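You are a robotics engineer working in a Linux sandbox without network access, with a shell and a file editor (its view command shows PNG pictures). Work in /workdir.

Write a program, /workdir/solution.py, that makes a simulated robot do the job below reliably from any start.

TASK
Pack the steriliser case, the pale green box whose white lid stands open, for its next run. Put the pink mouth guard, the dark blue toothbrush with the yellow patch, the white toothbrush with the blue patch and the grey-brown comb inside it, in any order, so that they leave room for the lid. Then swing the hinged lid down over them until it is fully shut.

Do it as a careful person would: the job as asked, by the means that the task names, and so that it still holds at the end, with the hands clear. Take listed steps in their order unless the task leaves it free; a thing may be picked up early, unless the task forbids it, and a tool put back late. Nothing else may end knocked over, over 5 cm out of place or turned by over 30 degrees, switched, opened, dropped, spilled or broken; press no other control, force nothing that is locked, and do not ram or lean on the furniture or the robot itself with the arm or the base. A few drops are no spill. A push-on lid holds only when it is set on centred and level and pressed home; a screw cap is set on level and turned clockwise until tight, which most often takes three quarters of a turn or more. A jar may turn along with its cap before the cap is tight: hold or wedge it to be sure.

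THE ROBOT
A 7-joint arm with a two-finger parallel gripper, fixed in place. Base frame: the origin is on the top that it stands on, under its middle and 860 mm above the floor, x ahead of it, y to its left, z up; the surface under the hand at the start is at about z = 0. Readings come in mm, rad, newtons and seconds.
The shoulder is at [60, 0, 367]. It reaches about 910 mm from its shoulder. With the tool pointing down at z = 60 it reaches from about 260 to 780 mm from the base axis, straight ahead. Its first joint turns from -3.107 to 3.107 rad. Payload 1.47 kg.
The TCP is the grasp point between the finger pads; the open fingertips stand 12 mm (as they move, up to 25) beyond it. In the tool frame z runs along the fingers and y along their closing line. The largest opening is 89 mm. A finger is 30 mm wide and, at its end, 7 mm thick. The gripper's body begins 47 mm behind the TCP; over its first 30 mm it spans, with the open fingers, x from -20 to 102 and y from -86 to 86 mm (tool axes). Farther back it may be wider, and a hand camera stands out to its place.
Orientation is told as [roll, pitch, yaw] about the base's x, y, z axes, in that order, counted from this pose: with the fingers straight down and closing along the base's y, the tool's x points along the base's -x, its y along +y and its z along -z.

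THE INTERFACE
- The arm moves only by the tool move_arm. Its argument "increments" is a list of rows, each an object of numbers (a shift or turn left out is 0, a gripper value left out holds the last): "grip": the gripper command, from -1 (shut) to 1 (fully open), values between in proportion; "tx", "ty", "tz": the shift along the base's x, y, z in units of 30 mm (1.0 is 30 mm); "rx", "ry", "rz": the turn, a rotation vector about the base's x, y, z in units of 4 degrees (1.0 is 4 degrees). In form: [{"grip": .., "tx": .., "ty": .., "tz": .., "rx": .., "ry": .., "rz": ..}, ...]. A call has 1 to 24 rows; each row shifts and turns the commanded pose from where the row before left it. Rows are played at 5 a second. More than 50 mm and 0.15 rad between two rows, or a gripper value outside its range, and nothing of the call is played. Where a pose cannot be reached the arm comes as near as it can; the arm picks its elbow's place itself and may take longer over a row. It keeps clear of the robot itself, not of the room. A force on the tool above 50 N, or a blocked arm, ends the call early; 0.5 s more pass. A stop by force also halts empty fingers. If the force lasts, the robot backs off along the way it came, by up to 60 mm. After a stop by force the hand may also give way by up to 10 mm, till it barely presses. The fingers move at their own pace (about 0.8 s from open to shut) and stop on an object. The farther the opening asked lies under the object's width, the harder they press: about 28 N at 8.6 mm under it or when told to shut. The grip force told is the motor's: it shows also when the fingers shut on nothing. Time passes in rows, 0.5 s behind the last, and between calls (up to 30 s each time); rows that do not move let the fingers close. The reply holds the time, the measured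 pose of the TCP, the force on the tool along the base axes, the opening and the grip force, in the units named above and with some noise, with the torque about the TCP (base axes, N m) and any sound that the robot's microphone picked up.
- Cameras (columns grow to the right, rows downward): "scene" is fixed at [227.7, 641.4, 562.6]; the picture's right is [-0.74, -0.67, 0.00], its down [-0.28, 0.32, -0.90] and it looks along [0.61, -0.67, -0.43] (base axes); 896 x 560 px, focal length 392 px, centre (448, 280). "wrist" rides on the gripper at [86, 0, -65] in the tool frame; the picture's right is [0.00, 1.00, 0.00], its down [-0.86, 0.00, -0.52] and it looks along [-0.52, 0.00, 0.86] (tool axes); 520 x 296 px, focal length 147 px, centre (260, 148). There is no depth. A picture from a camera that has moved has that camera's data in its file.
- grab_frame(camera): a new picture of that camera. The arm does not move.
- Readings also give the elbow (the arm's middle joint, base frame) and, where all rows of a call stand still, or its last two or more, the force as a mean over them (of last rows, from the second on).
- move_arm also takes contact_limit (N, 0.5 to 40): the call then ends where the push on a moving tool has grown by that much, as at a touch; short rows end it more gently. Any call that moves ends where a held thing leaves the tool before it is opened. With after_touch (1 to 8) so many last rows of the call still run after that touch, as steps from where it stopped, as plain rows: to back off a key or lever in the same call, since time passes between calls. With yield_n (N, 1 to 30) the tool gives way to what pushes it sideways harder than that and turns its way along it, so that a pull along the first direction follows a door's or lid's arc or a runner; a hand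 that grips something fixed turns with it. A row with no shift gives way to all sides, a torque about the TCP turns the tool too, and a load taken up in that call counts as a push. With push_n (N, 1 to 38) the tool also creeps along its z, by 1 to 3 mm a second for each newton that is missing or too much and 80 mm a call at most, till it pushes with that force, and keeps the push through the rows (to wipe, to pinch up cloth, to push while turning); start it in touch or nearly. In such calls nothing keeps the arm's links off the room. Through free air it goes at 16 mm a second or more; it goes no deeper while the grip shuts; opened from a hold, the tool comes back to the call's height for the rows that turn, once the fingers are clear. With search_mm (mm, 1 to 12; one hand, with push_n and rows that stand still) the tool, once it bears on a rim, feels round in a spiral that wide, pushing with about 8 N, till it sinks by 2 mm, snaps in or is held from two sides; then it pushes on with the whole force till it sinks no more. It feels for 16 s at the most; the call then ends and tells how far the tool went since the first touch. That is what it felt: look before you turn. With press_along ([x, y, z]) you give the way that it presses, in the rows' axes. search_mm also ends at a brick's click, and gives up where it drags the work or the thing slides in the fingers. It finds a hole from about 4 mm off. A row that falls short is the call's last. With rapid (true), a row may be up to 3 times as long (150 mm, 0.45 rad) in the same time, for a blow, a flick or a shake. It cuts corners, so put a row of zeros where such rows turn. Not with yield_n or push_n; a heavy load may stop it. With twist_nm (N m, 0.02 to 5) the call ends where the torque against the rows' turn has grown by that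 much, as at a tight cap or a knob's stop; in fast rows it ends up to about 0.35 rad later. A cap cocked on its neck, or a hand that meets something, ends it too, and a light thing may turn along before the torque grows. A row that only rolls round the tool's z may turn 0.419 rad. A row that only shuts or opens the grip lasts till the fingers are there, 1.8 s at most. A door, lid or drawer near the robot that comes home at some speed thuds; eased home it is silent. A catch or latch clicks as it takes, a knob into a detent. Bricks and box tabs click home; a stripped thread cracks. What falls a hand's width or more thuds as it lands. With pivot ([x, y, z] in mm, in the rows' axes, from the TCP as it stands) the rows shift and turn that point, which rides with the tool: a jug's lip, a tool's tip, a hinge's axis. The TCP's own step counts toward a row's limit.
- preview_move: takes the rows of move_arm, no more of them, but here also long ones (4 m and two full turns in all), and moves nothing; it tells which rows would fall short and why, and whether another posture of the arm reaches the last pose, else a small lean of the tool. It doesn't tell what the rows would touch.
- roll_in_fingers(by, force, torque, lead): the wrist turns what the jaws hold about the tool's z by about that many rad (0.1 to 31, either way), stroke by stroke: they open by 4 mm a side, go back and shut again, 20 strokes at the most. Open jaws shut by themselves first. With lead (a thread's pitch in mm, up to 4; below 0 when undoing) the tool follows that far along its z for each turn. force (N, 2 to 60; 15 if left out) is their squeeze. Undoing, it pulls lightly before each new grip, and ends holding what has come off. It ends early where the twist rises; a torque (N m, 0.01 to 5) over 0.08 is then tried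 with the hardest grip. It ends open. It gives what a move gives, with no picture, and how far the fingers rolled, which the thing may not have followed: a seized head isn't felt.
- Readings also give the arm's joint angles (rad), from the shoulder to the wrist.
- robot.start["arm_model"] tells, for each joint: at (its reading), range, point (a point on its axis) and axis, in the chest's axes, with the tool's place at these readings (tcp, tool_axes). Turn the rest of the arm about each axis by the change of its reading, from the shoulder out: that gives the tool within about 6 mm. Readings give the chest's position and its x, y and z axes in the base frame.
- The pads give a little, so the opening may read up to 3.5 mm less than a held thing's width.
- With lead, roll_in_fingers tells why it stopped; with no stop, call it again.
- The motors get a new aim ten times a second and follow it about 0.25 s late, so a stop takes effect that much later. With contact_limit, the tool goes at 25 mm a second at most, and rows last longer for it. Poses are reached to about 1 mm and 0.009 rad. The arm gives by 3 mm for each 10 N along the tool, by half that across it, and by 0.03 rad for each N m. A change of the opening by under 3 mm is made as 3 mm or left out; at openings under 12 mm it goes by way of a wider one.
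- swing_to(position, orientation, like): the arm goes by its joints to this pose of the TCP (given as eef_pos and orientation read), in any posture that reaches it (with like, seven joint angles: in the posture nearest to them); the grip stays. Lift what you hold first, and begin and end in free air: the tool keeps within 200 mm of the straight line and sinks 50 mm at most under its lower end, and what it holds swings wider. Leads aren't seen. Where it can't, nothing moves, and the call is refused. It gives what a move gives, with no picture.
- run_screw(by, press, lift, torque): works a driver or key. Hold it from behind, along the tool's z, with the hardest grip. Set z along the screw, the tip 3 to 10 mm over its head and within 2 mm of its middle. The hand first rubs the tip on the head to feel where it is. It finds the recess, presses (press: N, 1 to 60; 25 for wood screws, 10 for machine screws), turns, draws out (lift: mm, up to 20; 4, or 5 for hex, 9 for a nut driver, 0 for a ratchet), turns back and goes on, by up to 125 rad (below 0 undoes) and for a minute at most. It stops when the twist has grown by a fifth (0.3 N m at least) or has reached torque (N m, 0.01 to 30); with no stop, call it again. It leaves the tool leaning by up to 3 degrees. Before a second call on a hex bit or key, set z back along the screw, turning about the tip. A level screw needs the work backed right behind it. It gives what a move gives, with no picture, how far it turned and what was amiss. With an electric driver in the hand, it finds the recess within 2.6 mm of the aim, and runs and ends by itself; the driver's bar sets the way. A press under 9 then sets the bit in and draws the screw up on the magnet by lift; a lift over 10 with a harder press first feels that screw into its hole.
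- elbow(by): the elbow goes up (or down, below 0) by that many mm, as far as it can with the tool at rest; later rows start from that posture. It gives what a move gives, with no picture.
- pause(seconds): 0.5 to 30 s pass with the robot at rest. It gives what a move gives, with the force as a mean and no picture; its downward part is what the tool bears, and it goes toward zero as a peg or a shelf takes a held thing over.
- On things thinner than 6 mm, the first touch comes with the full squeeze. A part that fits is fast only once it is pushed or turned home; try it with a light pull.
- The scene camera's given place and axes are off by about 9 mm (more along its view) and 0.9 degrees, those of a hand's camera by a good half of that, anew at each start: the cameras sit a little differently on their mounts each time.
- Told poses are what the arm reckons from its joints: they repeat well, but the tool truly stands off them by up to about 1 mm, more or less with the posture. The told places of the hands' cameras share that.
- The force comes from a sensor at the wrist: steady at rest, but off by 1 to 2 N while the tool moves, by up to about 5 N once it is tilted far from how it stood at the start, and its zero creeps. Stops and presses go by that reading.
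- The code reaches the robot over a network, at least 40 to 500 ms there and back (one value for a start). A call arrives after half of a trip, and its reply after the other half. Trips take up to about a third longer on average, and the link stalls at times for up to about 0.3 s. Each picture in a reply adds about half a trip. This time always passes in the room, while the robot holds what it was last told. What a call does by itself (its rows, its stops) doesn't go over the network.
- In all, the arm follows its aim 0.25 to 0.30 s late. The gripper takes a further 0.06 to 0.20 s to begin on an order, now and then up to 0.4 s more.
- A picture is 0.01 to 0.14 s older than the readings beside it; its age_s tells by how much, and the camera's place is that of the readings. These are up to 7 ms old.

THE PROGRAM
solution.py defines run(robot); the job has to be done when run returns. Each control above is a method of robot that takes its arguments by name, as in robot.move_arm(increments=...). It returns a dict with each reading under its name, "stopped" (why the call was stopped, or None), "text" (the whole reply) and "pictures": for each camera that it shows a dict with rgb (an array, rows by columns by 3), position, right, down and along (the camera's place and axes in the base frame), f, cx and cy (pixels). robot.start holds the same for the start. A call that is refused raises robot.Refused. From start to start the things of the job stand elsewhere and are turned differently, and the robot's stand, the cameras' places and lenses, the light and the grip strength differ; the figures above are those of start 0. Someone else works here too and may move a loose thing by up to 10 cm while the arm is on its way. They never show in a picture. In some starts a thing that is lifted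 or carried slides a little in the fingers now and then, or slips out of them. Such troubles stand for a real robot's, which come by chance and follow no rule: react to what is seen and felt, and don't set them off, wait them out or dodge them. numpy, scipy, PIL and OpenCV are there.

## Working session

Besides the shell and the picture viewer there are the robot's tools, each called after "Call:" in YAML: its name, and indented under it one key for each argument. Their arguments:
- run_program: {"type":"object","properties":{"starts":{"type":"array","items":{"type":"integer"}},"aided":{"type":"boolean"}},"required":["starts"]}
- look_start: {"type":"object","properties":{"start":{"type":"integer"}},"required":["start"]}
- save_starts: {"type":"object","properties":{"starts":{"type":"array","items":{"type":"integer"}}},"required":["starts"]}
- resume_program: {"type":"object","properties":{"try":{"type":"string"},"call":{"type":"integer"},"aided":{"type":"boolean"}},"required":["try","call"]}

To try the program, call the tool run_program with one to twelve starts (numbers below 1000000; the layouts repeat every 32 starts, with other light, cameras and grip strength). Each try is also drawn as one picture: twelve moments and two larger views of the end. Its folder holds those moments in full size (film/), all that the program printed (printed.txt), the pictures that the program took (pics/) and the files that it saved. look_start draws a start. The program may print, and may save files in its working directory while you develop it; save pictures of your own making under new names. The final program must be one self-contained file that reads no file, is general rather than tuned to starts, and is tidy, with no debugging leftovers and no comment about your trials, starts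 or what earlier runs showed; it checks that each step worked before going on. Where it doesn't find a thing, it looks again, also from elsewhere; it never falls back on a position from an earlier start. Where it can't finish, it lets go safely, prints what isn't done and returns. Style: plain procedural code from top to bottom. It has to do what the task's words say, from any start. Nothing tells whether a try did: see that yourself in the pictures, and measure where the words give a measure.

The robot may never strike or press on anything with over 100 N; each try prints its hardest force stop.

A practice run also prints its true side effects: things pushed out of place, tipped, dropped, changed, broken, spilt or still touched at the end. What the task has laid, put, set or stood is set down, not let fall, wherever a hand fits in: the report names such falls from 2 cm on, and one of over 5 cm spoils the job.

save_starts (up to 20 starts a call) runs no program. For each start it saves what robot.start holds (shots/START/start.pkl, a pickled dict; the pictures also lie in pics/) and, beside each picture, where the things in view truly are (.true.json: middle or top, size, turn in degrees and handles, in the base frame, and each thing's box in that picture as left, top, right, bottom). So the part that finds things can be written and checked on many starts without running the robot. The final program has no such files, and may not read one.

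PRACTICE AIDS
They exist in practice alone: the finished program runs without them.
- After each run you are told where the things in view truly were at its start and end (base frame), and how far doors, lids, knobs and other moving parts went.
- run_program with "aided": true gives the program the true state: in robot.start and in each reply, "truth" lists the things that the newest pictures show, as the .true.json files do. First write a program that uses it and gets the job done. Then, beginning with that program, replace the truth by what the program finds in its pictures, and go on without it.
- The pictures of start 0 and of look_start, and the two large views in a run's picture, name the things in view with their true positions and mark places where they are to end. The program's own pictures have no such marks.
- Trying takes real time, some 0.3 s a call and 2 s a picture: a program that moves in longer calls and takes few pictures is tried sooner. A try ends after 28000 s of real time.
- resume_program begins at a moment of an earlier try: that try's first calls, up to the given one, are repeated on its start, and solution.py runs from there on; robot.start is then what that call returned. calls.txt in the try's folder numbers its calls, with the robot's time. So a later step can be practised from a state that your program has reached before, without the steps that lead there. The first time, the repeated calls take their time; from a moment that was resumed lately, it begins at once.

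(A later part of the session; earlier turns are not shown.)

View /workdir/v/m.jpg

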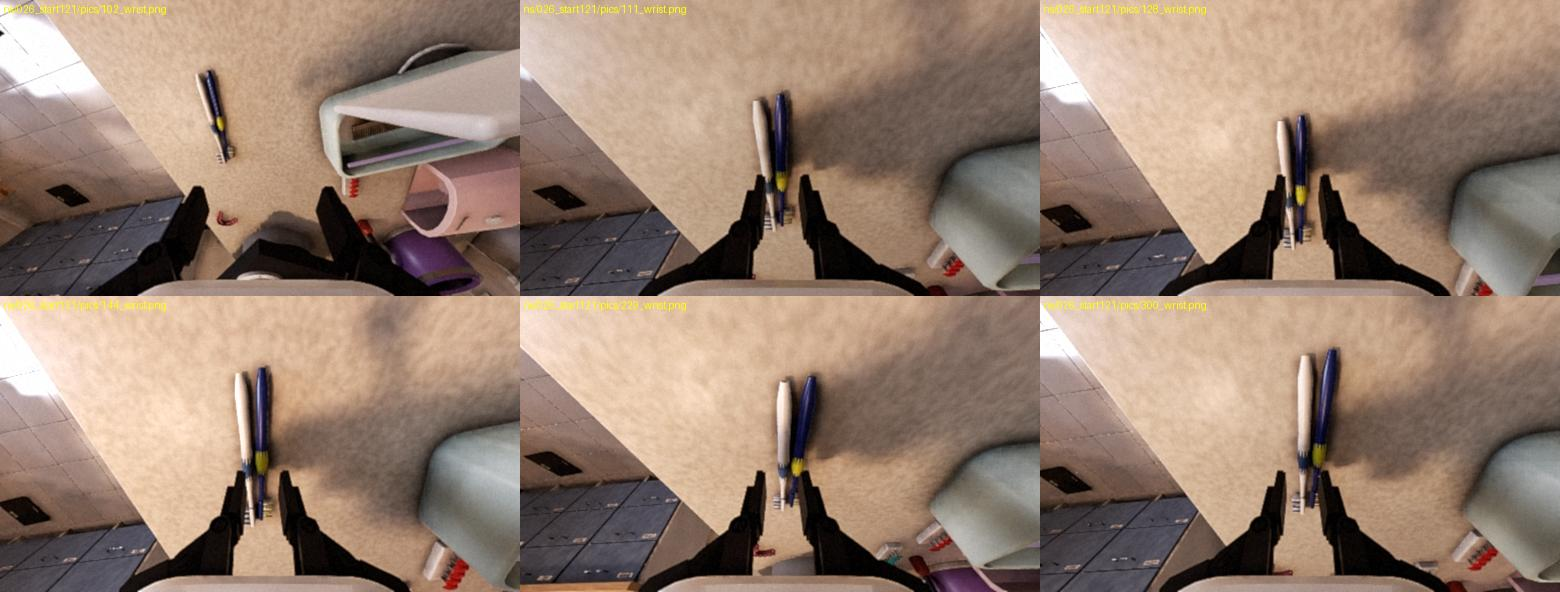

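```bash
cd /workdir && md5sum solution.py && wc -l solution.py src/a_head.py src/b_arm.py src/c1_match.py src/c2_see.py src/d_task.py && cat mk.sh ed1.py lg2.sh
```

```text
fdcb314dba0c9ba2948202241f7a3210  solution.py
  1252 solution.py
   221 src/a_head.py
   150 src/b_arm.py
   314 src/c1_match.py
   154 src/c2_see.py
   451 src/d_task.py
  2542 total
# mk.sh [final | extra dev file]
cd /workdir/src
if [ "$1" = final ]; then cat a_head.py b_arm.py c1_match.py c2_see.py d_task.py | grep -v '# DEV$' > ../solution.py
else cat a_head.py dev.py b_arm.py c1_match.py c2_see.py d_task.py $1 > ../solution.py; fi
import re
def sub(f, a, b):
    s = open('src/' + f).read(); assert s.count(a) == 1, (f, a, s.count(a)); open('src/' + f, 'w').write(s.replace(a, b))
def func(f, name, new):
    s = open('src/' + f).read()
    m = re.search(r'^def %s\(.*?(?=^\S|\Z)' % name, s, re.S | re.M) if 0 else re.search(r'^def %s\(.*?\n(?=\n\n\S|\n*\Z)' % name, s, re.S | re.M)
    open('src/' + f, 'w').write(s[:m.start()] + new.strip('\n') + '\n' + s[m.end():])
# compact story of a run
d=$(ls -d /workdir/runs/$1)
awk '/^  grasp /{g=$0; next} /see#.*(near|lost|laid)/{s=$0; if ($0 ~ /laid/) print; next} /^   t[0-9]+ (grasp|drag) /{ if (g!="") {print s; print g; g=""}; match($0,/p\[[^]]*\]/); p=substr($0,RSTART,RLENGTH); sub(/.*, /,"",p); sub(/\]/,"",p); match($0,/w[0-9.]+ F/); w=substr($0,RSTART,RLENGTH-4); l=l" z"p w ($0~/TOUCH/?"T":"") ($0~/STOP/?"S":""); next} { if (l!="") {print "   " l; l=""} } /DROP|RETRY|height|slipped|no grasp|lid top|Not done|Stopped/{print}' $d/log.txt | sed 's/toothbrush/tb/; s/mouth guard/guard/; s/, /,/g; s/\.0\b//g; s/ twist.*//' | cut -c1-130
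```

```bash
cd /workdir && sed -n 1,420p src/d_task.py
```

```text
# ---------------------------------------------------------------- picking a thing up

def grip_options(name):
    """Ways to hold a thing, in its frame: (point, heading of the tool, width held, room to open, cost)."""
    options, spare = [], 16
    if name == "mouth guard":
        # Its outline is half an ellipse. The jaws take the end of a leg and the far side of the arch, or one leg alone.
        half, depth = THINGS[name]["half"][0], 2 * THINGS[name]["half"][1]
        for angle in np.arange(-45, 46, 15) * DEG:
            line = np.array([np.cos(angle), np.sin(angle)]) * (1 if angle >= 0 else -1)
            arch = line * [half ** 2, depth ** 2] / np.linalg.norm(line * [half, depth])
            end = np.array([-half * np.sign(line[0]), 0])
            width = (arch - end) @ line
            cost = np.interp(abs(angle) / DEG, [0, 30, 45], [3, 0, 14])
            options.append(((arch + end) / 2 - [0, depth / 2], angle + np.pi / 2, width, width + spare, cost))
        for side, skew in itertools.product((-1, 1), (-20, 0, 20)):
            heading = (90 + side * (15 + skew)) * DEG
            options.append((np.array([21. * side, -12.]), heading, 15., 15 + spare + abs(skew) / 4, 8 + abs(skew) / 3))
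        return options
    width = 2 * THINGS[name]["half"][1]
    balance, shifts = (0, (0, -20, 20, -40, 40)) if name == "comb" else (12, (0, -20, 15, 30, 45))
    for shift, skew in itertools.product(shifts, np.array([0, -15, 15, -30, 30]) * DEG):
        room = width / np.cos(skew) + 30 * np.tan(abs(skew)) + spare
        options.append((np.array([balance + shift, 0.]), skew, width, room, (shift / 11) ** 2 + 0.6 * abs(skew) / DEG))
    return options


def shove(job, name, tool):
    """How far the thing would push the case aside as the jaws, shutting at this pose, turn it in line with them."""
    def overlap(pose):
        points = local_points(job["case"]["pose"], thing_points(name, pose))
        outside = (np.abs(points[:, :2]) - CASE_HALF).max(axis=1)
        return max(0., outside.max() + WALL if within_walls(job, lying[0]) else -outside.min())

    lying = job["seen"][name]
    return max(0., overlap(place_pose(tool, squared_up(name, local_pose(tool, lying)))) - overlap(lying))


def grasp_choices(job, name):
    """Poses of the tool that hold the thing with both fingertips below its middle, cheapest first."""
    pose = job["seen"][name]
    inside = within_walls(job, pose[0])
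    yaw = np.arctan2(pose[1][1, 0], pose[1][0, 0])
    choices = []
    for point, heading, width, room, cost in grip_options(name):
        hand, under = hand_points(room), place_points(pose, [*point, 0])
        pushed = shove(job, name, (under + PAD, tool_axes(yaw + heading)))
        if pushed > 15:
            continue
        # Round a thing that lies on top of others the fingers reach deeper than its underside.
        depth = np.clip(local_points(job["case"]["pose"], under)[2] - FLOOR_Z if inside else under[2], -4, 10)
        for flip, pitch, roll in itertools.product((0, np.pi), range(-32, 33, 8), (0, -3, 3, -7, 7, -12, 12)):
            axes = tool_axes(yaw + heading + flip, pitch * DEG, roll * DEG)
            if (width + 10) * abs(axes[2, 1]) - max(depth, 0) > 0.46 * THINGS[name]["height"]:
                continue
            lift = 15 * abs(axes[2, 0]) + (width / 2 + 10) * abs(axes[2, 1]) - depth
            to_low_corner = axes[:, 0] * [1, 1, 0] * np.clip(28 * axes[2, 0], -10, 10)
            grasp = (under + lift * Z + to_low_corner - tip_reach(width) * axes[:, 2], axes)
            total = cost + max(0.3 * pitch, -0.5 * pitch) * max(1., width / 30) + abs(roll) * (width + 10) / 25
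            total += pushed + awkwardness(job, grasp) + 12 * times_failed(job, grasp) ** 2 - 6 * is_over(job, grasp, 15)
            choices.append({"pose": grasp, "near": just_above(grasp), "room": room, "hand": hand, "cost": total,
                            "width": width, "depth": depth})
            choices[-1]["dev"] = (point.round().tolist(), round(heading / DEG), round(flip), pitch, roll, "push", round(pushed))  # DEV
    return sorted(choices, key=lambda choice: choice["cost"])


def times_failed(job, pose):
    return sum(apart(failed, pose) < 25 for failed in job["failed"])


def is_over(job, pose, tolerance):
    return min(apart(job["aim"], sink(pose, job["aim"][0][2])) for sink in (backed_off, at_height)) < tolerance


def just_above(pose):
    return backed_off(pose, pose[0][2] + 30)


def best_choice(job, name, choices):
    """The best of the poses at a thing that leaves room for the hand, with a clear way to just above it."""
    loose = [thing_box(other, pose) for other, pose in job["seen"].items() if other != name]
    clear = []
    for choice in choices:
        points = arm_points(job, choice["pose"], choice["hand"])
        gap = clearance(points, fixed_boxes(job))
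        if gap > 1.5:
            choice["cost"] += 0.3 * max(0., 12 - gap) ** 2 + 3 * max(0., 5 - clearance(points, loose))
            choice["cost"] += 20 * (not in_sight(job, choice["near"], job["seen"][name][0]))
            choice["dev"] += (round(gap),)  # DEV
            clear.append(choice)
        if len(clear) == 200:
            break
    for choice in sorted(clear, key=lambda choice: choice["cost"])[:40]:
        near = choice["near"]
        ways = ([[near]] if is_over(job, near, 35) else []) + ways_over(job, near, (CLEAR_Z, TRAVEL_Z))
        choice["way"] = first_clear(job, ways, choice["hand"])
        if choice["way"]:
            print("  grasp", name, choice["dev"], round(choice["cost"], 1), "twist", round(twist_of(job, choice["pose"]) / DEG))  # DEV
            return choice
    print("  no grasp", name, len(clear))  # DEV
    return None


def approach(job, name, choices_for):
    """Bring the fingers just above the thing, looking from on high and again from there. Gives the pose chosen."""
    for looks in range(8):
        choice = best_choice(job, name, choices_for(job, name))
        if choice is None:
            return None
        way = choice["way"]
        close = len(way) == 1 or apart(way[-2], job["aim"]) < 20
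        job["stage"] = ("near " if close else "hover ") + name  # DEV
        set_grip(job, choice["room"])
        if looks and apart(way[-1], job["aim"]) < 5 + 2 * looks:
            return choice
        if not travel(job, way if close else way[:-1]):
            job["failed"].append(choice["pose"])
        view = look(job)
        hidden = not choice["room"] or not in_sight(job, view["tool"], thing_points(name, job["seen"][name]))
        if note_thing(job, view, name)[0] <= 0 and not hidden:
            job["failed"].append(choice["pose"])
            return None
        if not close:
            note_others(job, view)
    return None


def squared_up(name, pose):
    """A thing's pose in the tool's frame once the jaws have shut: they turn a straight thing in line with them."""
    if name == "mouth guard":
        return pose
    up, side = unit(pose[1][:, 2] * [1, 0, 1]), Y * np.sign(pose[1][1, 1])
    axes = np.column_stack([np.cross(side, up), side, up])
    return PAD - axes @ (local_points(pose, PAD) * [1, 0, 1]), axes


def reach_down(job, name, pose):
    """Go down to the pose, or till the fingers touch. Gives by how much they stayed above it."""
    z = pose[0][2]
    if name not in job["handled"]:
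        move(job, [backed_off(pose, z + 22), backed_off(pose, z + 1)], 3., contact_limit=4.5)
    elif move(job, [backed_off(pose, z + 22)], 3., contact_limit=3.5):
        creep(job, backed_off(pose, z + 1))
    return job["aim"][0][2] - z


def pick_up(job, name, grasp):
    """Go down round the thing, grip it and lift it a little. True if it is then in the hand."""
    job["stage"] = "grasp " + name  # DEV
    pose, z = grasp["pose"], grasp["pose"][0][2]
    allowed = grasp["depth"] + 5 + 6 * bool(times_failed(job, pose)) if name in job["handled"] else 7
    if reach_down(job, name, pose) < allowed:
        job["handled"].add(name)
        job["laid"].discard(name)
        # With the jaws nearly shut, the fingertips go on down to what the thing lies on.
        set_grip(job, grasp["width"] + 6)
        creep(job, backed_off(pose, z - 1.5))
        if abs(set_grip(job, 0.) - grasp["width"]) < (8 if name == "mouth guard" else 4):
            in_hand = squared_up(name, local_pose(job["aim"], job["seen"][name]))
            job["held"] = {"name": name, "pose": in_hand, "width": job["reply"]["width"], "from": job["aim"],
                           "lowest": 125., "blocked": []}
            move(job, [backed_off(pose, z + 40)], 8., contact_limit=10)
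            if job["held"]:
                return True
    job["failed"].append(pose)
    set_grip(job, grasp["room"])
    move(job, [backed_off(job["aim"], z + 40)], 15.)
    return False


def hemmed_in(job, name):
    """Whether no grasp of the thing is left but a very tight one."""
    grasp = best_choice(job, name, grasp_choices(job, name))
    return grasp is None or grasp["cost"] > 38


def way_out(job, name):
    """The level shift that gives the hand most room above the thing; zero if it has room enough."""
    column = job["seen"][name][0] + np.arange(0, 101, 10)[:, None] * Z
    shifts = [length * turn(Z * angle * DEG)[:, 0] for length in (0, 20, 35) for angle in range(0, 360, 10)]
    boxes = fixed_boxes(job)
    return max(shifts, key=lambda shift: min(70, clearance(column + shift, boxes)) - 0.6 * np.linalg.norm(shift))


def rake_choices(job, name):
    """Poses that bring the shut fingertips as far behind the thing as they fit, cheapest first."""
    pose, shift, hand = job["seen"][name], way_out(job, name), hand_points(0.)
    out, side = unit(shift), unit(np.cross(Z, shift))
    choices = []
    for share in (0, -0.3, 0.3, -0.6, 0.6) if shift.any() else ():
        spot = place_points(pose, share * THINGS[name]["half"][0] * X)
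        body = thing_points(name, pose) - spot
        far_edge = spot + out * (body[np.abs(body @ side) < 15] @ out).min()
        stances = itertools.product((-90, 90, -70, 70, -110, 110), (0, 15, 27, 36), (13, 9, 6, 2, -6))
        for heading, lean, behind in stances:
            axes = turn(side * lean * DEG) @ tool_axes(np.arctan2(out[1], out[0]) + heading * DEG)
            tool = far_edge - behind * out + 0.1 * lean * Z - tip_reach(0.) * axes[:, 2], axes
            hooked = tool[0] - max(0, 11 - behind) * out, axes
            if clearance(place_points(hooked, hand), [(job["case"]["pose"], *BUTTON)]) < 8:
                continue
            cost = 8 * abs(share) + 0.15 * lean + 0.2 * abs(abs(heading) - 90) + 2.5 * (13 - behind)
            cost += max(awkwardness(job, tool), awkwardness(job, (tool[0] + shift, axes)))
            cost += 12 * times_failed(job, tool) ** 2 - 6 * is_over(job, tool, 15)
            choices.append({"pose": tool, "near": (tool[0] + 25 * Z, axes), "room": 0., "hand": hand, "cost": cost,
                            "hooked": hooked, "shift": shift})
            choices[-1]["dev"] = ("rake", shift.round().tolist(), share, heading, lean, behind)  # DEV
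    return sorted(choices, key=lambda choice: choice["cost"])


def rake(job, name, choice):
    """Hook the thing and slide it to where the jaws fit round it. A gap too narrow is widened by nudging the case."""
    job["stage"] = "drag " + name  # DEV
    job["handled"].add(name)
    job["failed"].append(choice["pose"])
    z = choice["hooked"][0][2]
    move(job, [at_height(choice["pose"], z + 16), at_height(choice["hooked"], z + 16)], 2., contact_limit=3.5)
    creep(job, at_height(job["aim"], z))
    move(job, [(job["aim"][0] + choice["shift"], job["aim"][1])], 2.5, push_n=2.5, press_along=[0, 0, -1])
    move(job, [at_height(job["aim"], z + 25)], 15.)
    find_case(job)


def let_go(job):
    held, job["held"] = job["held"], None
    set_grip(job, held["width"] + 9)


def put_back(job):
    """Set the held thing down where it was taken from, or else on whatever is below it."""
    goal = job["held"]["from"]
    job["stage"] = "back"  # DEV
    if not carry(job, just_above(goal)):
        goal = at_height(job["aim"], goal[0][2])
    if job["held"]:
        move(job, [goal], 2., contact_limit=3)
    if job["held"]:
        let_go(job)
    move(job, [just_above(job["aim"])], 15.)


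# ---------------------------------------------------------------- laying it in the case

def plan_release(job):
    """The pose, in the case's frame, that lays the held thing flat and near its place with room for the hand."""
    held, name = job["held"], job["held"]["name"]
    boxes = case_boxes({"pose": ORIGIN, "lid": job["case"]["lid"]})
    hand, body = hand_points(held["width"] + 8), thing_points(name, held["pose"])
    up = held["pose"][1][:, 2]
    headings = np.arange(-180, 1, 15) * DEG if name == "mouth guard" else (0., np.pi)
    level = np.arctan2(up[0], -up[2])
    shifts = np.array(list(itertools.product((-12., 0., 12.), np.arange(-30., 31, 3), [0.])))
    best = (np.inf, None)
    for heading, share, roll in itertools.product(headings, (1, 0.6, 0.3), (0, -8, 8, -15, 15)):
        axes = tool_axes(heading, share * level, roll * DEG)
        points = body @ axes.T
        spot = np.array([*THINGS[name]["slot"], 0.]) - points.mean(axis=0)
        spot[2] = FLOOR_Z - min(points[:, 2].min(), (hand @ axes.T)[:, 2].min())
        spots = spot + shifts
        gap = clearance(spots[:, None] + hand @ axes.T, boxes)
        margin = ([105, 47] - np.abs(spots[:, None] + points)[..., :2]).min(axis=(1, 2))
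        drop = spot[2] + points[:, 2].mean() - FLOOR_Z
        pose = in_case(job, (spot, axes))
        cost = np.linalg.norm(shifts, axis=1) + 4 * np.maximum(0, 8 - gap) + 4 * np.maximum(0, 8 - margin)
        cost += drop + 0.2 * abs(roll) + awkwardness(job, pose)
        cost += abs(twist_of(job, pose) - twist_of(job, job["aim"])) * (12 if within_walls(job, job["aim"][0]) else 2)
        for blocked in held["blocked"]:
            cost += 5 * np.maximum(0, 9 - np.linalg.norm((spots - blocked)[:, :2], axis=1))
        if cost.min() < best[0]:
            best = (cost.min(), (spots[cost.argmin()], axes))
            dev = (round(heading / DEG), round(share * level / DEG), roll, spots[cost.argmin()].round().tolist(), round(gap[cost.argmin()]), round(margin[cost.argmin()]), round(drop))  # DEV
    print("  release", name, dev)  # DEV
    return best[1]


def over_release(job, release):
    """The pose over the case, clear of the rim and away from the lid, from which a thing is lowered."""
    return in_case(job, ([release[0][0], -25., release[0][2] + 85], release[1]))


def carry(job, goal):
    """Take the held thing to a pose, as low as there is room. True if it got there.

    For the next go it steps out from under an overhang if there is no way, and picks a higher way after a touch.
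    """
    held = job["held"]
    ends = [(place_points(job["case"]["pose"], [x, -45, 0]), goal[1]) for x in (-225, 225)]
    detour = [min(ends, key=lambda end: apart(end, job["aim"]))]
    ways = ways_over(job, goal, (held["lowest"], CLEAR_Z, TRAVEL_Z + 10, TRAVEL_Z + 35), ([], detour))
    way = first_clear(job, ways, np.vstack([hand_points(held["width"]), thing_points(held["name"], held["pose"])]))
    print("  way", way and [pose[0].round().tolist() for pose in way])  # DEV
    if way is None:
        move(job, [(job["aim"][0] + way_out(job, held["name"]), job["aim"][1])], 5., contact_limit=2)
    elif travel(job, way, 25.):
        return True
    else:
        held["lowest"] = CLEAR_Z
    return False


def lower(job, release):
    """Lower the held thing till it touches. True if it is still held and rests at a height that makes sense."""
    job["stage"] = "lower " + job["held"]["name"]  # DEV
    z = release[0][2]
    pile = min(22, sum(THINGS[name]["height"] for name in job["laid"]))
    if move(job, [in_case(job, at_height(release, z + rise)) for rise in (70, pile + 12)], 5., contact_limit=3.5):
        creep(job, in_case(job, at_height(release, z - 9)))
    height = local_points(job["case"]["pose"], job["reply"]["eef_pos"])[2] - z
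    print("  height", round(height, 1))  # DEV
    return bool(job["held"]) and height < pile + 15


def lay_in(job):
    """Carry the held thing over the case, see how it sits, lower it and let go. True if it was laid."""
    held, measured = job["held"], False
    for _ in range(8):
        job["stage"] = "carry " + held["name"]  # DEV
        if not (job["held"] and carry(job, over_release(job, plan_release(job)))):
            continue
        view = look(job)
        held["pose"] = fit_held(view, held["name"], held["pose"])
        report(job, held["name"], 0, place_pose(view["tool"], held["pose"]))  # DEV
        if not measured and (held["blocked"] or case_has_moved(job, view)):
            measured = bool(find_case(job))
        release = plan_release(job)
        if apart(over_release(job, release), job["aim"]) > 40:
            continue
        laid = lower(job, release)
        if laid:
            let_go(job)
            job["laid"].add(held["name"])
        move(job, [in_case(job, at_height(release, release[0][2] + 70)), over_release(job, release)], 15.)
        if laid:
            return True
        held["blocked"].append(release[0])
    if job["held"]:
        put_back(job)
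    return False


def is_packed(job, name):
    """Whether the thing, as last seen, is in the case: laid there, or fallen in and below the lid."""
    heights = local_points(job["case"]["pose"], thing_points(name, job["seen"][name]))[:, 2]
    return within_walls(job, job["seen"][name][0]) and (name in job["laid"] or heights.max() < HINGE[2])


def pack(job, name):
    """Bring one thing into the case. After a miss or a slip it is looked for and taken again. True if it is in."""
    raked = 0
    for attempt in range(8):
        if (attempt or name not in job["seen"]) and (not find(job, name) or is_packed(job, name)):
            break
        if attempt > 1.5 * raked and hemmed_in(job, name):
            raked += 1
            choice = approach(job, name, rake_choices)
            if choice:
                rake(job, name, choice)
                continue
        grasp = approach(job, name, grasp_choices)
        if grasp and pick_up(job, name, grasp) and lay_in(job):
            view = find_case(job)[-1]
            job["stage"] = "laid " + name  # DEV
            note_thing(job, view, name)
            if is_packed(job, name):
                break
        print("  RETRY", name)  # DEV
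    return name in job["seen"] and within_walls(job, job["seen"][name][0])


# ---------------------------------------------------------------- shutting the lid

def jaws_round_lid(angle, heading):
    """The pose, in the case's frame, in which the lid's free edge leans on the inside of the front finger."""
    lean = max(0., 30 * DEG - angle)
    free_edge = HINGE + turn(-X * angle) @ [0, -LID_REACH, 0]
    return free_edge + turn(X * lean) @ [0, 25., tip_reach(50.) - 14], turn(X * lean) @ tool_axes(heading)


def lid_height(job, heading):
    """Feel with the shut fingers how high the top of the lid lies near its free edge; None if it isn't there."""
    def feeler(height):
        return in_case(job, ([0, -40., height + tip_reach(0.)], tool_axes(heading)))

    set_grip(job, 0.)
    if not travel(job, [at_height(feeler(95.), job["aim"][0][2]), feeler(95.)]) or not creep(job, feeler(RIM_Z)):
        return None
    if local_points(job["case"]["pose"], job["aim"][0])[2] - tip_reach(0.) > SHUT_Z:
        move(job, [feeler(RIM_Z)], 1., contact_limit=5)
    return local_points(job["case"]["pose"], job["aim"][0])[2] - tip_reach(0.)


def shut_lid(job):
    """Take the lid's free edge loosely between the jaws and lead it down along its arc. True if it is then shut."""
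    find_case(job)
    job["stage"] = "lid"  # DEV
    first = job["case"]["lid"] - 8 * DEG
    angles = np.interp(np.arange(72), [0, 16, 36, 71], [first, 45 * DEG, 7 * DEG, -1 * DEG])
    arcs = {heading: [in_case(job, jaws_round_lid(angle, heading)) for angle in angles] for heading in (0., np.pi)}
    heading = min(arcs, key=lambda heading: sum(awkwardness(job, pose) for pose in arcs[heading]))
    arc = arcs[heading]
    set_grip(job, 50.)
    if not go_over(job, at_height(arc[0], TRAVEL_Z)) or not move(job, arc[:1], 4., contact_limit=4):
        move(job, [at_height(job["aim"], TRAVEL_Z)], 15.)
        return False
    move(job, arc, contact_limit=8)
    position, axes = local_pose(job["case"]["pose"], job["aim"])
    move(job, [in_case(job, (position + [0, -14, 3], axes))], 3., contact_limit=8)
    move(job, [in_case(job, (position + [0, -25, 42], axes))], 15.)
    height = lid_height(job, heading)
    print("  lid top", height)  # DEV
    move(job, [at_height(job["aim"], TRAVEL_Z)], 25.)
    return height is not None and height < SHUT_Z


# ---------------------------------------------------------------- the job

def run(robot):
    start = robot.start
    robot = spy(robot)  # DEV
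    job = {
        "robot": robot, "reply": start, "aim": measured_pose(start),
```

```bash
cd /workdir && sed -n 420,460p src/d_task.py; cat src/c2_see.py
```

```text
        "robot": robot, "reply": start, "aim": measured_pose(start),
        "shoulder": np.add(start["chest position"], start["arm_model"]["point"][1]),
        "mount": local_pose(measured_pose(start), camera_pose(start["pictures"]["wrist"])),
        "camera": (0., np.zeros(3)),  # how well the fingers matched, and how far the camera sits off its mount
        "case": None, "held": None,
        "seen": {}, "margin": {},  # each thing's last known pose, and how clearly it showed
        "ground": {},  # where each thing lay before it was handled
        "handled": set(), "laid": set(),
        "failed": [],  # grasps that came to nothing
    }
    robot.job = job  # DEV
    missing, shut = list(THINGS), False
    try:
        ahead = bearing(job, job["aim"][0])
        any(swing_to(job, lookout(job, share * ahead, 440, pitch)) for share in (1, 0.8) for pitch in (10, 0))
        for view in find_case(job):
            note_others(job, view)
        for name in 2 * list(THINGS):
            if name in missing and pack(job, name):
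                missing.remove(name)
        shut = not missing and any(shut_lid(job) for _ in range(3))
    except (Unfinished, robot.Refused) as reason:
        print("Stopped:", reason)
        if job["held"]:
            put_back(job)
    go_over(job, at_height(job["aim"], TRAVEL_Z))
    set_grip(job, OPEN)
    for name in missing:
        print(f"Not done: the {name} is not in the case.")
    for name in sorted(set(THINGS) - set(missing) - job["laid"]):
        print(f"Not done: the {name} fell into the case instead of being set down.")
    print("The case is packed and its lid is shut." if shut else "Not done: the lid is not shut.")
# ---------------------------------------------------------------- looking for things

def look(job):
    """A new view from the hand's camera. The first ones with open jaws also tell where the camera truly sits."""
    picture = job["robot"].grab_frame(camera="wrist")["pictures"]["wrist"]
    if job["camera"][0] < 0.72 and job["reply"]["width"] > OPEN - 2:
        job["camera"] = max(job["camera"], camera_correction(job["robot"].start, picture), key=score_of)
        print("  camera", np.round(job["camera"][0], 2), job["camera"][1].round(1))  # DEV
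    tool = place_pose(camera_pose(picture), local_pose(job["mount"], ORIGIN))
    return dict(without_hand(make_view(picture, job["camera"][1]), tool, job["reply"]["width"]), tool=tool)


def sight(job, view, name):
    """The likeliest (margin, pose) of a thing in the view; with a margin above 0 it counts as seen.

    A thing is most likely near where it last was. It lies flat on the counter until it has been handled.
    After that it may lie aslant, in the case or on top of something.
    """
    known, handled = job["seen"].get(name), name in job["handled"]
    shown = hiding(view, fixed_boxes(job))
    counter = hiding(shown, [(job["case"]["pose"], (*-CASE_HALF, 0), (*CASE_HALF, RIM_Z))])
    floor = place_points(job["case"]["pose"], FLOOR_Z * Z)[2]
    grounds = [(0., counter), (floor, dict(view, free=shown["free"] - counter["free"])), (RIM_Z, view)]
    sights = []
    for ground, part in grounds if handled else grounds[:1]:
        states = list(likely_states(part, name, ground))
        for aside, flip in itertools.product((-20, 0, 20), (0, np.pi)) if known else []:
            guess = place_pose(known, (aside * Y, turn(Z * flip)))
            states.append(state_of(at_height(guess, ground)) * [1, 1, 1, 1, 0, 0])
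        for score, state in fit_thing(part, name, states, ground, handled):
            inside = within_walls(job, state[:3])
            strayed = np.linalg.norm(state[:2] - known[0][:2]) if known else np.inf
            score -= 0.06 * (ground != floor * inside) + (np.linalg.norm((state[:3] - job["shoulder"])[:2]) > REACH)
            if handled:
                score += np.interp(strayed, [40, 200, 400], [0.11, 0, -0.2])
                score += 0.08 * (inside and within_walls(job, known[0]))
            else:
                score += np.interp(strayed, [10, 25], [0.06, 0])
            sights.append((score - THINGS[name]["sure"], poses_of(state)))
    return max(sights, key=score_of)


def note_thing(job, view, name):
    """Note where the view shows the thing, if it does. Gives the likeliest (margin, pose) either way."""
    margin, pose = sight(job, view, name)
    report(job, name, margin, pose)  # DEV
    if margin > 0:
        job["seen"][name], job["margin"][name] = pose, margin
    return margin, pose


def note_others(job, view):
    """Note the things still untouched that the view shows about as clearly as any view before."""
    for name in set(THINGS) - job["handled"]:
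        margin, pose = sight(job, view, name)
        if margin > max(0., job["margin"].get(name, 0.) - 0.05):
            if name not in job["seen"] or apart(pose, job["seen"][name]) > 25: report(job, name, margin, pose)  # DEV
            job["seen"][name], job["margin"][name], job["ground"][name] = pose, margin, pose[0]


def lookout(job, angle, radius, pitch):
    return job["shoulder"] * [1, 1, 0] + turn(Z * angle) @ [radius, 0, TRAVEL_Z], tool_axes(angle, pitch * DEG)


def lookouts(job):
    """High poses, well short of the walls, from which the whole counter shows: an outer ring, then an inner one."""
    here = bearing(job, job["aim"][0]) / DEG
    rings = [(440, 32, (-66, -22, 22, 66)), (280, 5, (-88, -44, 0, 44, 88))]
    return [lookout(job, angle * DEG, radius, pitch)
            for radius, pitch, angles in rings for angle in sorted(angles, key=lambda angle: abs(angle - here))]


def close_looks(job, point):
    """Poses that look down on a point from different sides, the best first."""
    def cost(pose):
        cramped = clearance(arm_points(job, pose, hand_points(OPEN)), fixed_boxes(job)) < 20
        hidden = not in_sight(job, pose, spot)
        return awkwardness(job, pose) + 300 * cramped + 60 * hidden + np.linalg.norm(pose[0] - spot) / 5

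    spot = np.array([*point[:2], FLOOR_Z])
    sides = [[backed_off((spot, tool_axes(bearing(job, spot) + twist * DEG, pitch * DEG)), z)
              for pitch in (0, -15, 15, -30) for z in (CLEAR_Z, TRAVEL_Z)] for twist in (0, -60, 60, -120, 120)]
    return sorted((min(side, key=cost) for side in sides), key=cost)


def on_known_ground(job, point):
    """Whether a point is near where loose things have been seen to lie, so that the hand can safely go over it."""
    return any(np.linalg.norm(point - spot) < 330 for spot in job["ground"].values())


def find(job, name):
    """Look from above where the thing last was, then from the lookouts, and closely at whatever resembles it."""
    job["stage"] = "lost " + name  # DEV
    hunches = [job["seen"][name][0]] if name in job["seen"] else []
    queue = [pose for spot in hunches for pose in close_looks(job, spot)[:3]] + lookouts(job)
    queue += [close_looks(job, spot)[0] for spot in job["ground"].values()]
    while queue:
        if not go_over(job, queue.pop(0)):
            continue
        set_grip(job, OPEN)
        view = look(job)
        note_others(job, view)
        margin, (spot, _) = note_thing(job, view, name)
        if margin > 0:
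            return True
        fresh = len(hunches) < 6 and all(np.linalg.norm((spot - hunch)[:2]) > 60 for hunch in hunches)
        if margin > -0.09 and fresh and on_known_ground(job, spot):
            hunches.append(spot)
            queue.insert(0, close_looks(job, spot)[0])
    return False


def measure_case(job):
    """Measure the open case from straight above. Gives that view, or None if the case doesn't show there."""
    job["stage"] = "case"  # DEV
    for along in (0., 40., -40.):
        above = [in_case(job, ([along, -10., TRAVEL_Z], tool_axes(heading))) for heading in (0, np.pi)]
        if go_over(job, min(above, key=lambda pose: awkwardness(job, pose) + apart(pose, job["aim"]) / 30)):
            if not job["held"]:
                set_grip(job, OPEN)
            view = look(job)
            score, case = search_case(view, [job["case"]])
            report_case(job, score, case)  # DEV
            if score > 0.48:
                shift, job["case"] = np.linalg.norm(case["pose"][0] - job["case"]["pose"][0]), case
                if shift < 40:
                    return view
    return None


def find_case(job):
    """Look round for the case and measure it. Gives the views that were taken, the one from above last."""
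    view = job["case"] and measure_case(job)
    views, queue = [], [at_height(job["aim"], TRAVEL_Z)] + lookouts(job)
    while not view:
        if not queue:
            raise Unfinished("the open case doesn't show from anywhere")
        job["stage"] = "survey"  # DEV
        if go_over(job, queue.pop(0)):
            views.append(look(job))
            score, case = search_case(views[-1], [])
            report_case(job, score, case)  # DEV
            if score > 0.42:
                job["case"] = case
                view = measure_case(job)
    return views + [view]


def case_has_moved(job, view):
    score, case = fit_case(view, [job["case"]["state"]] * 3, np.diag([7., 7., 0., 3 * DEG, 0., 0., 0.]))
    print("  case check", round(score, 2), round(apart(case["pose"], job["case"]["pose"]), 1))  # DEV
    return score < 0.22 or apart(case["pose"], job["case"]["pose"]) > 10
```

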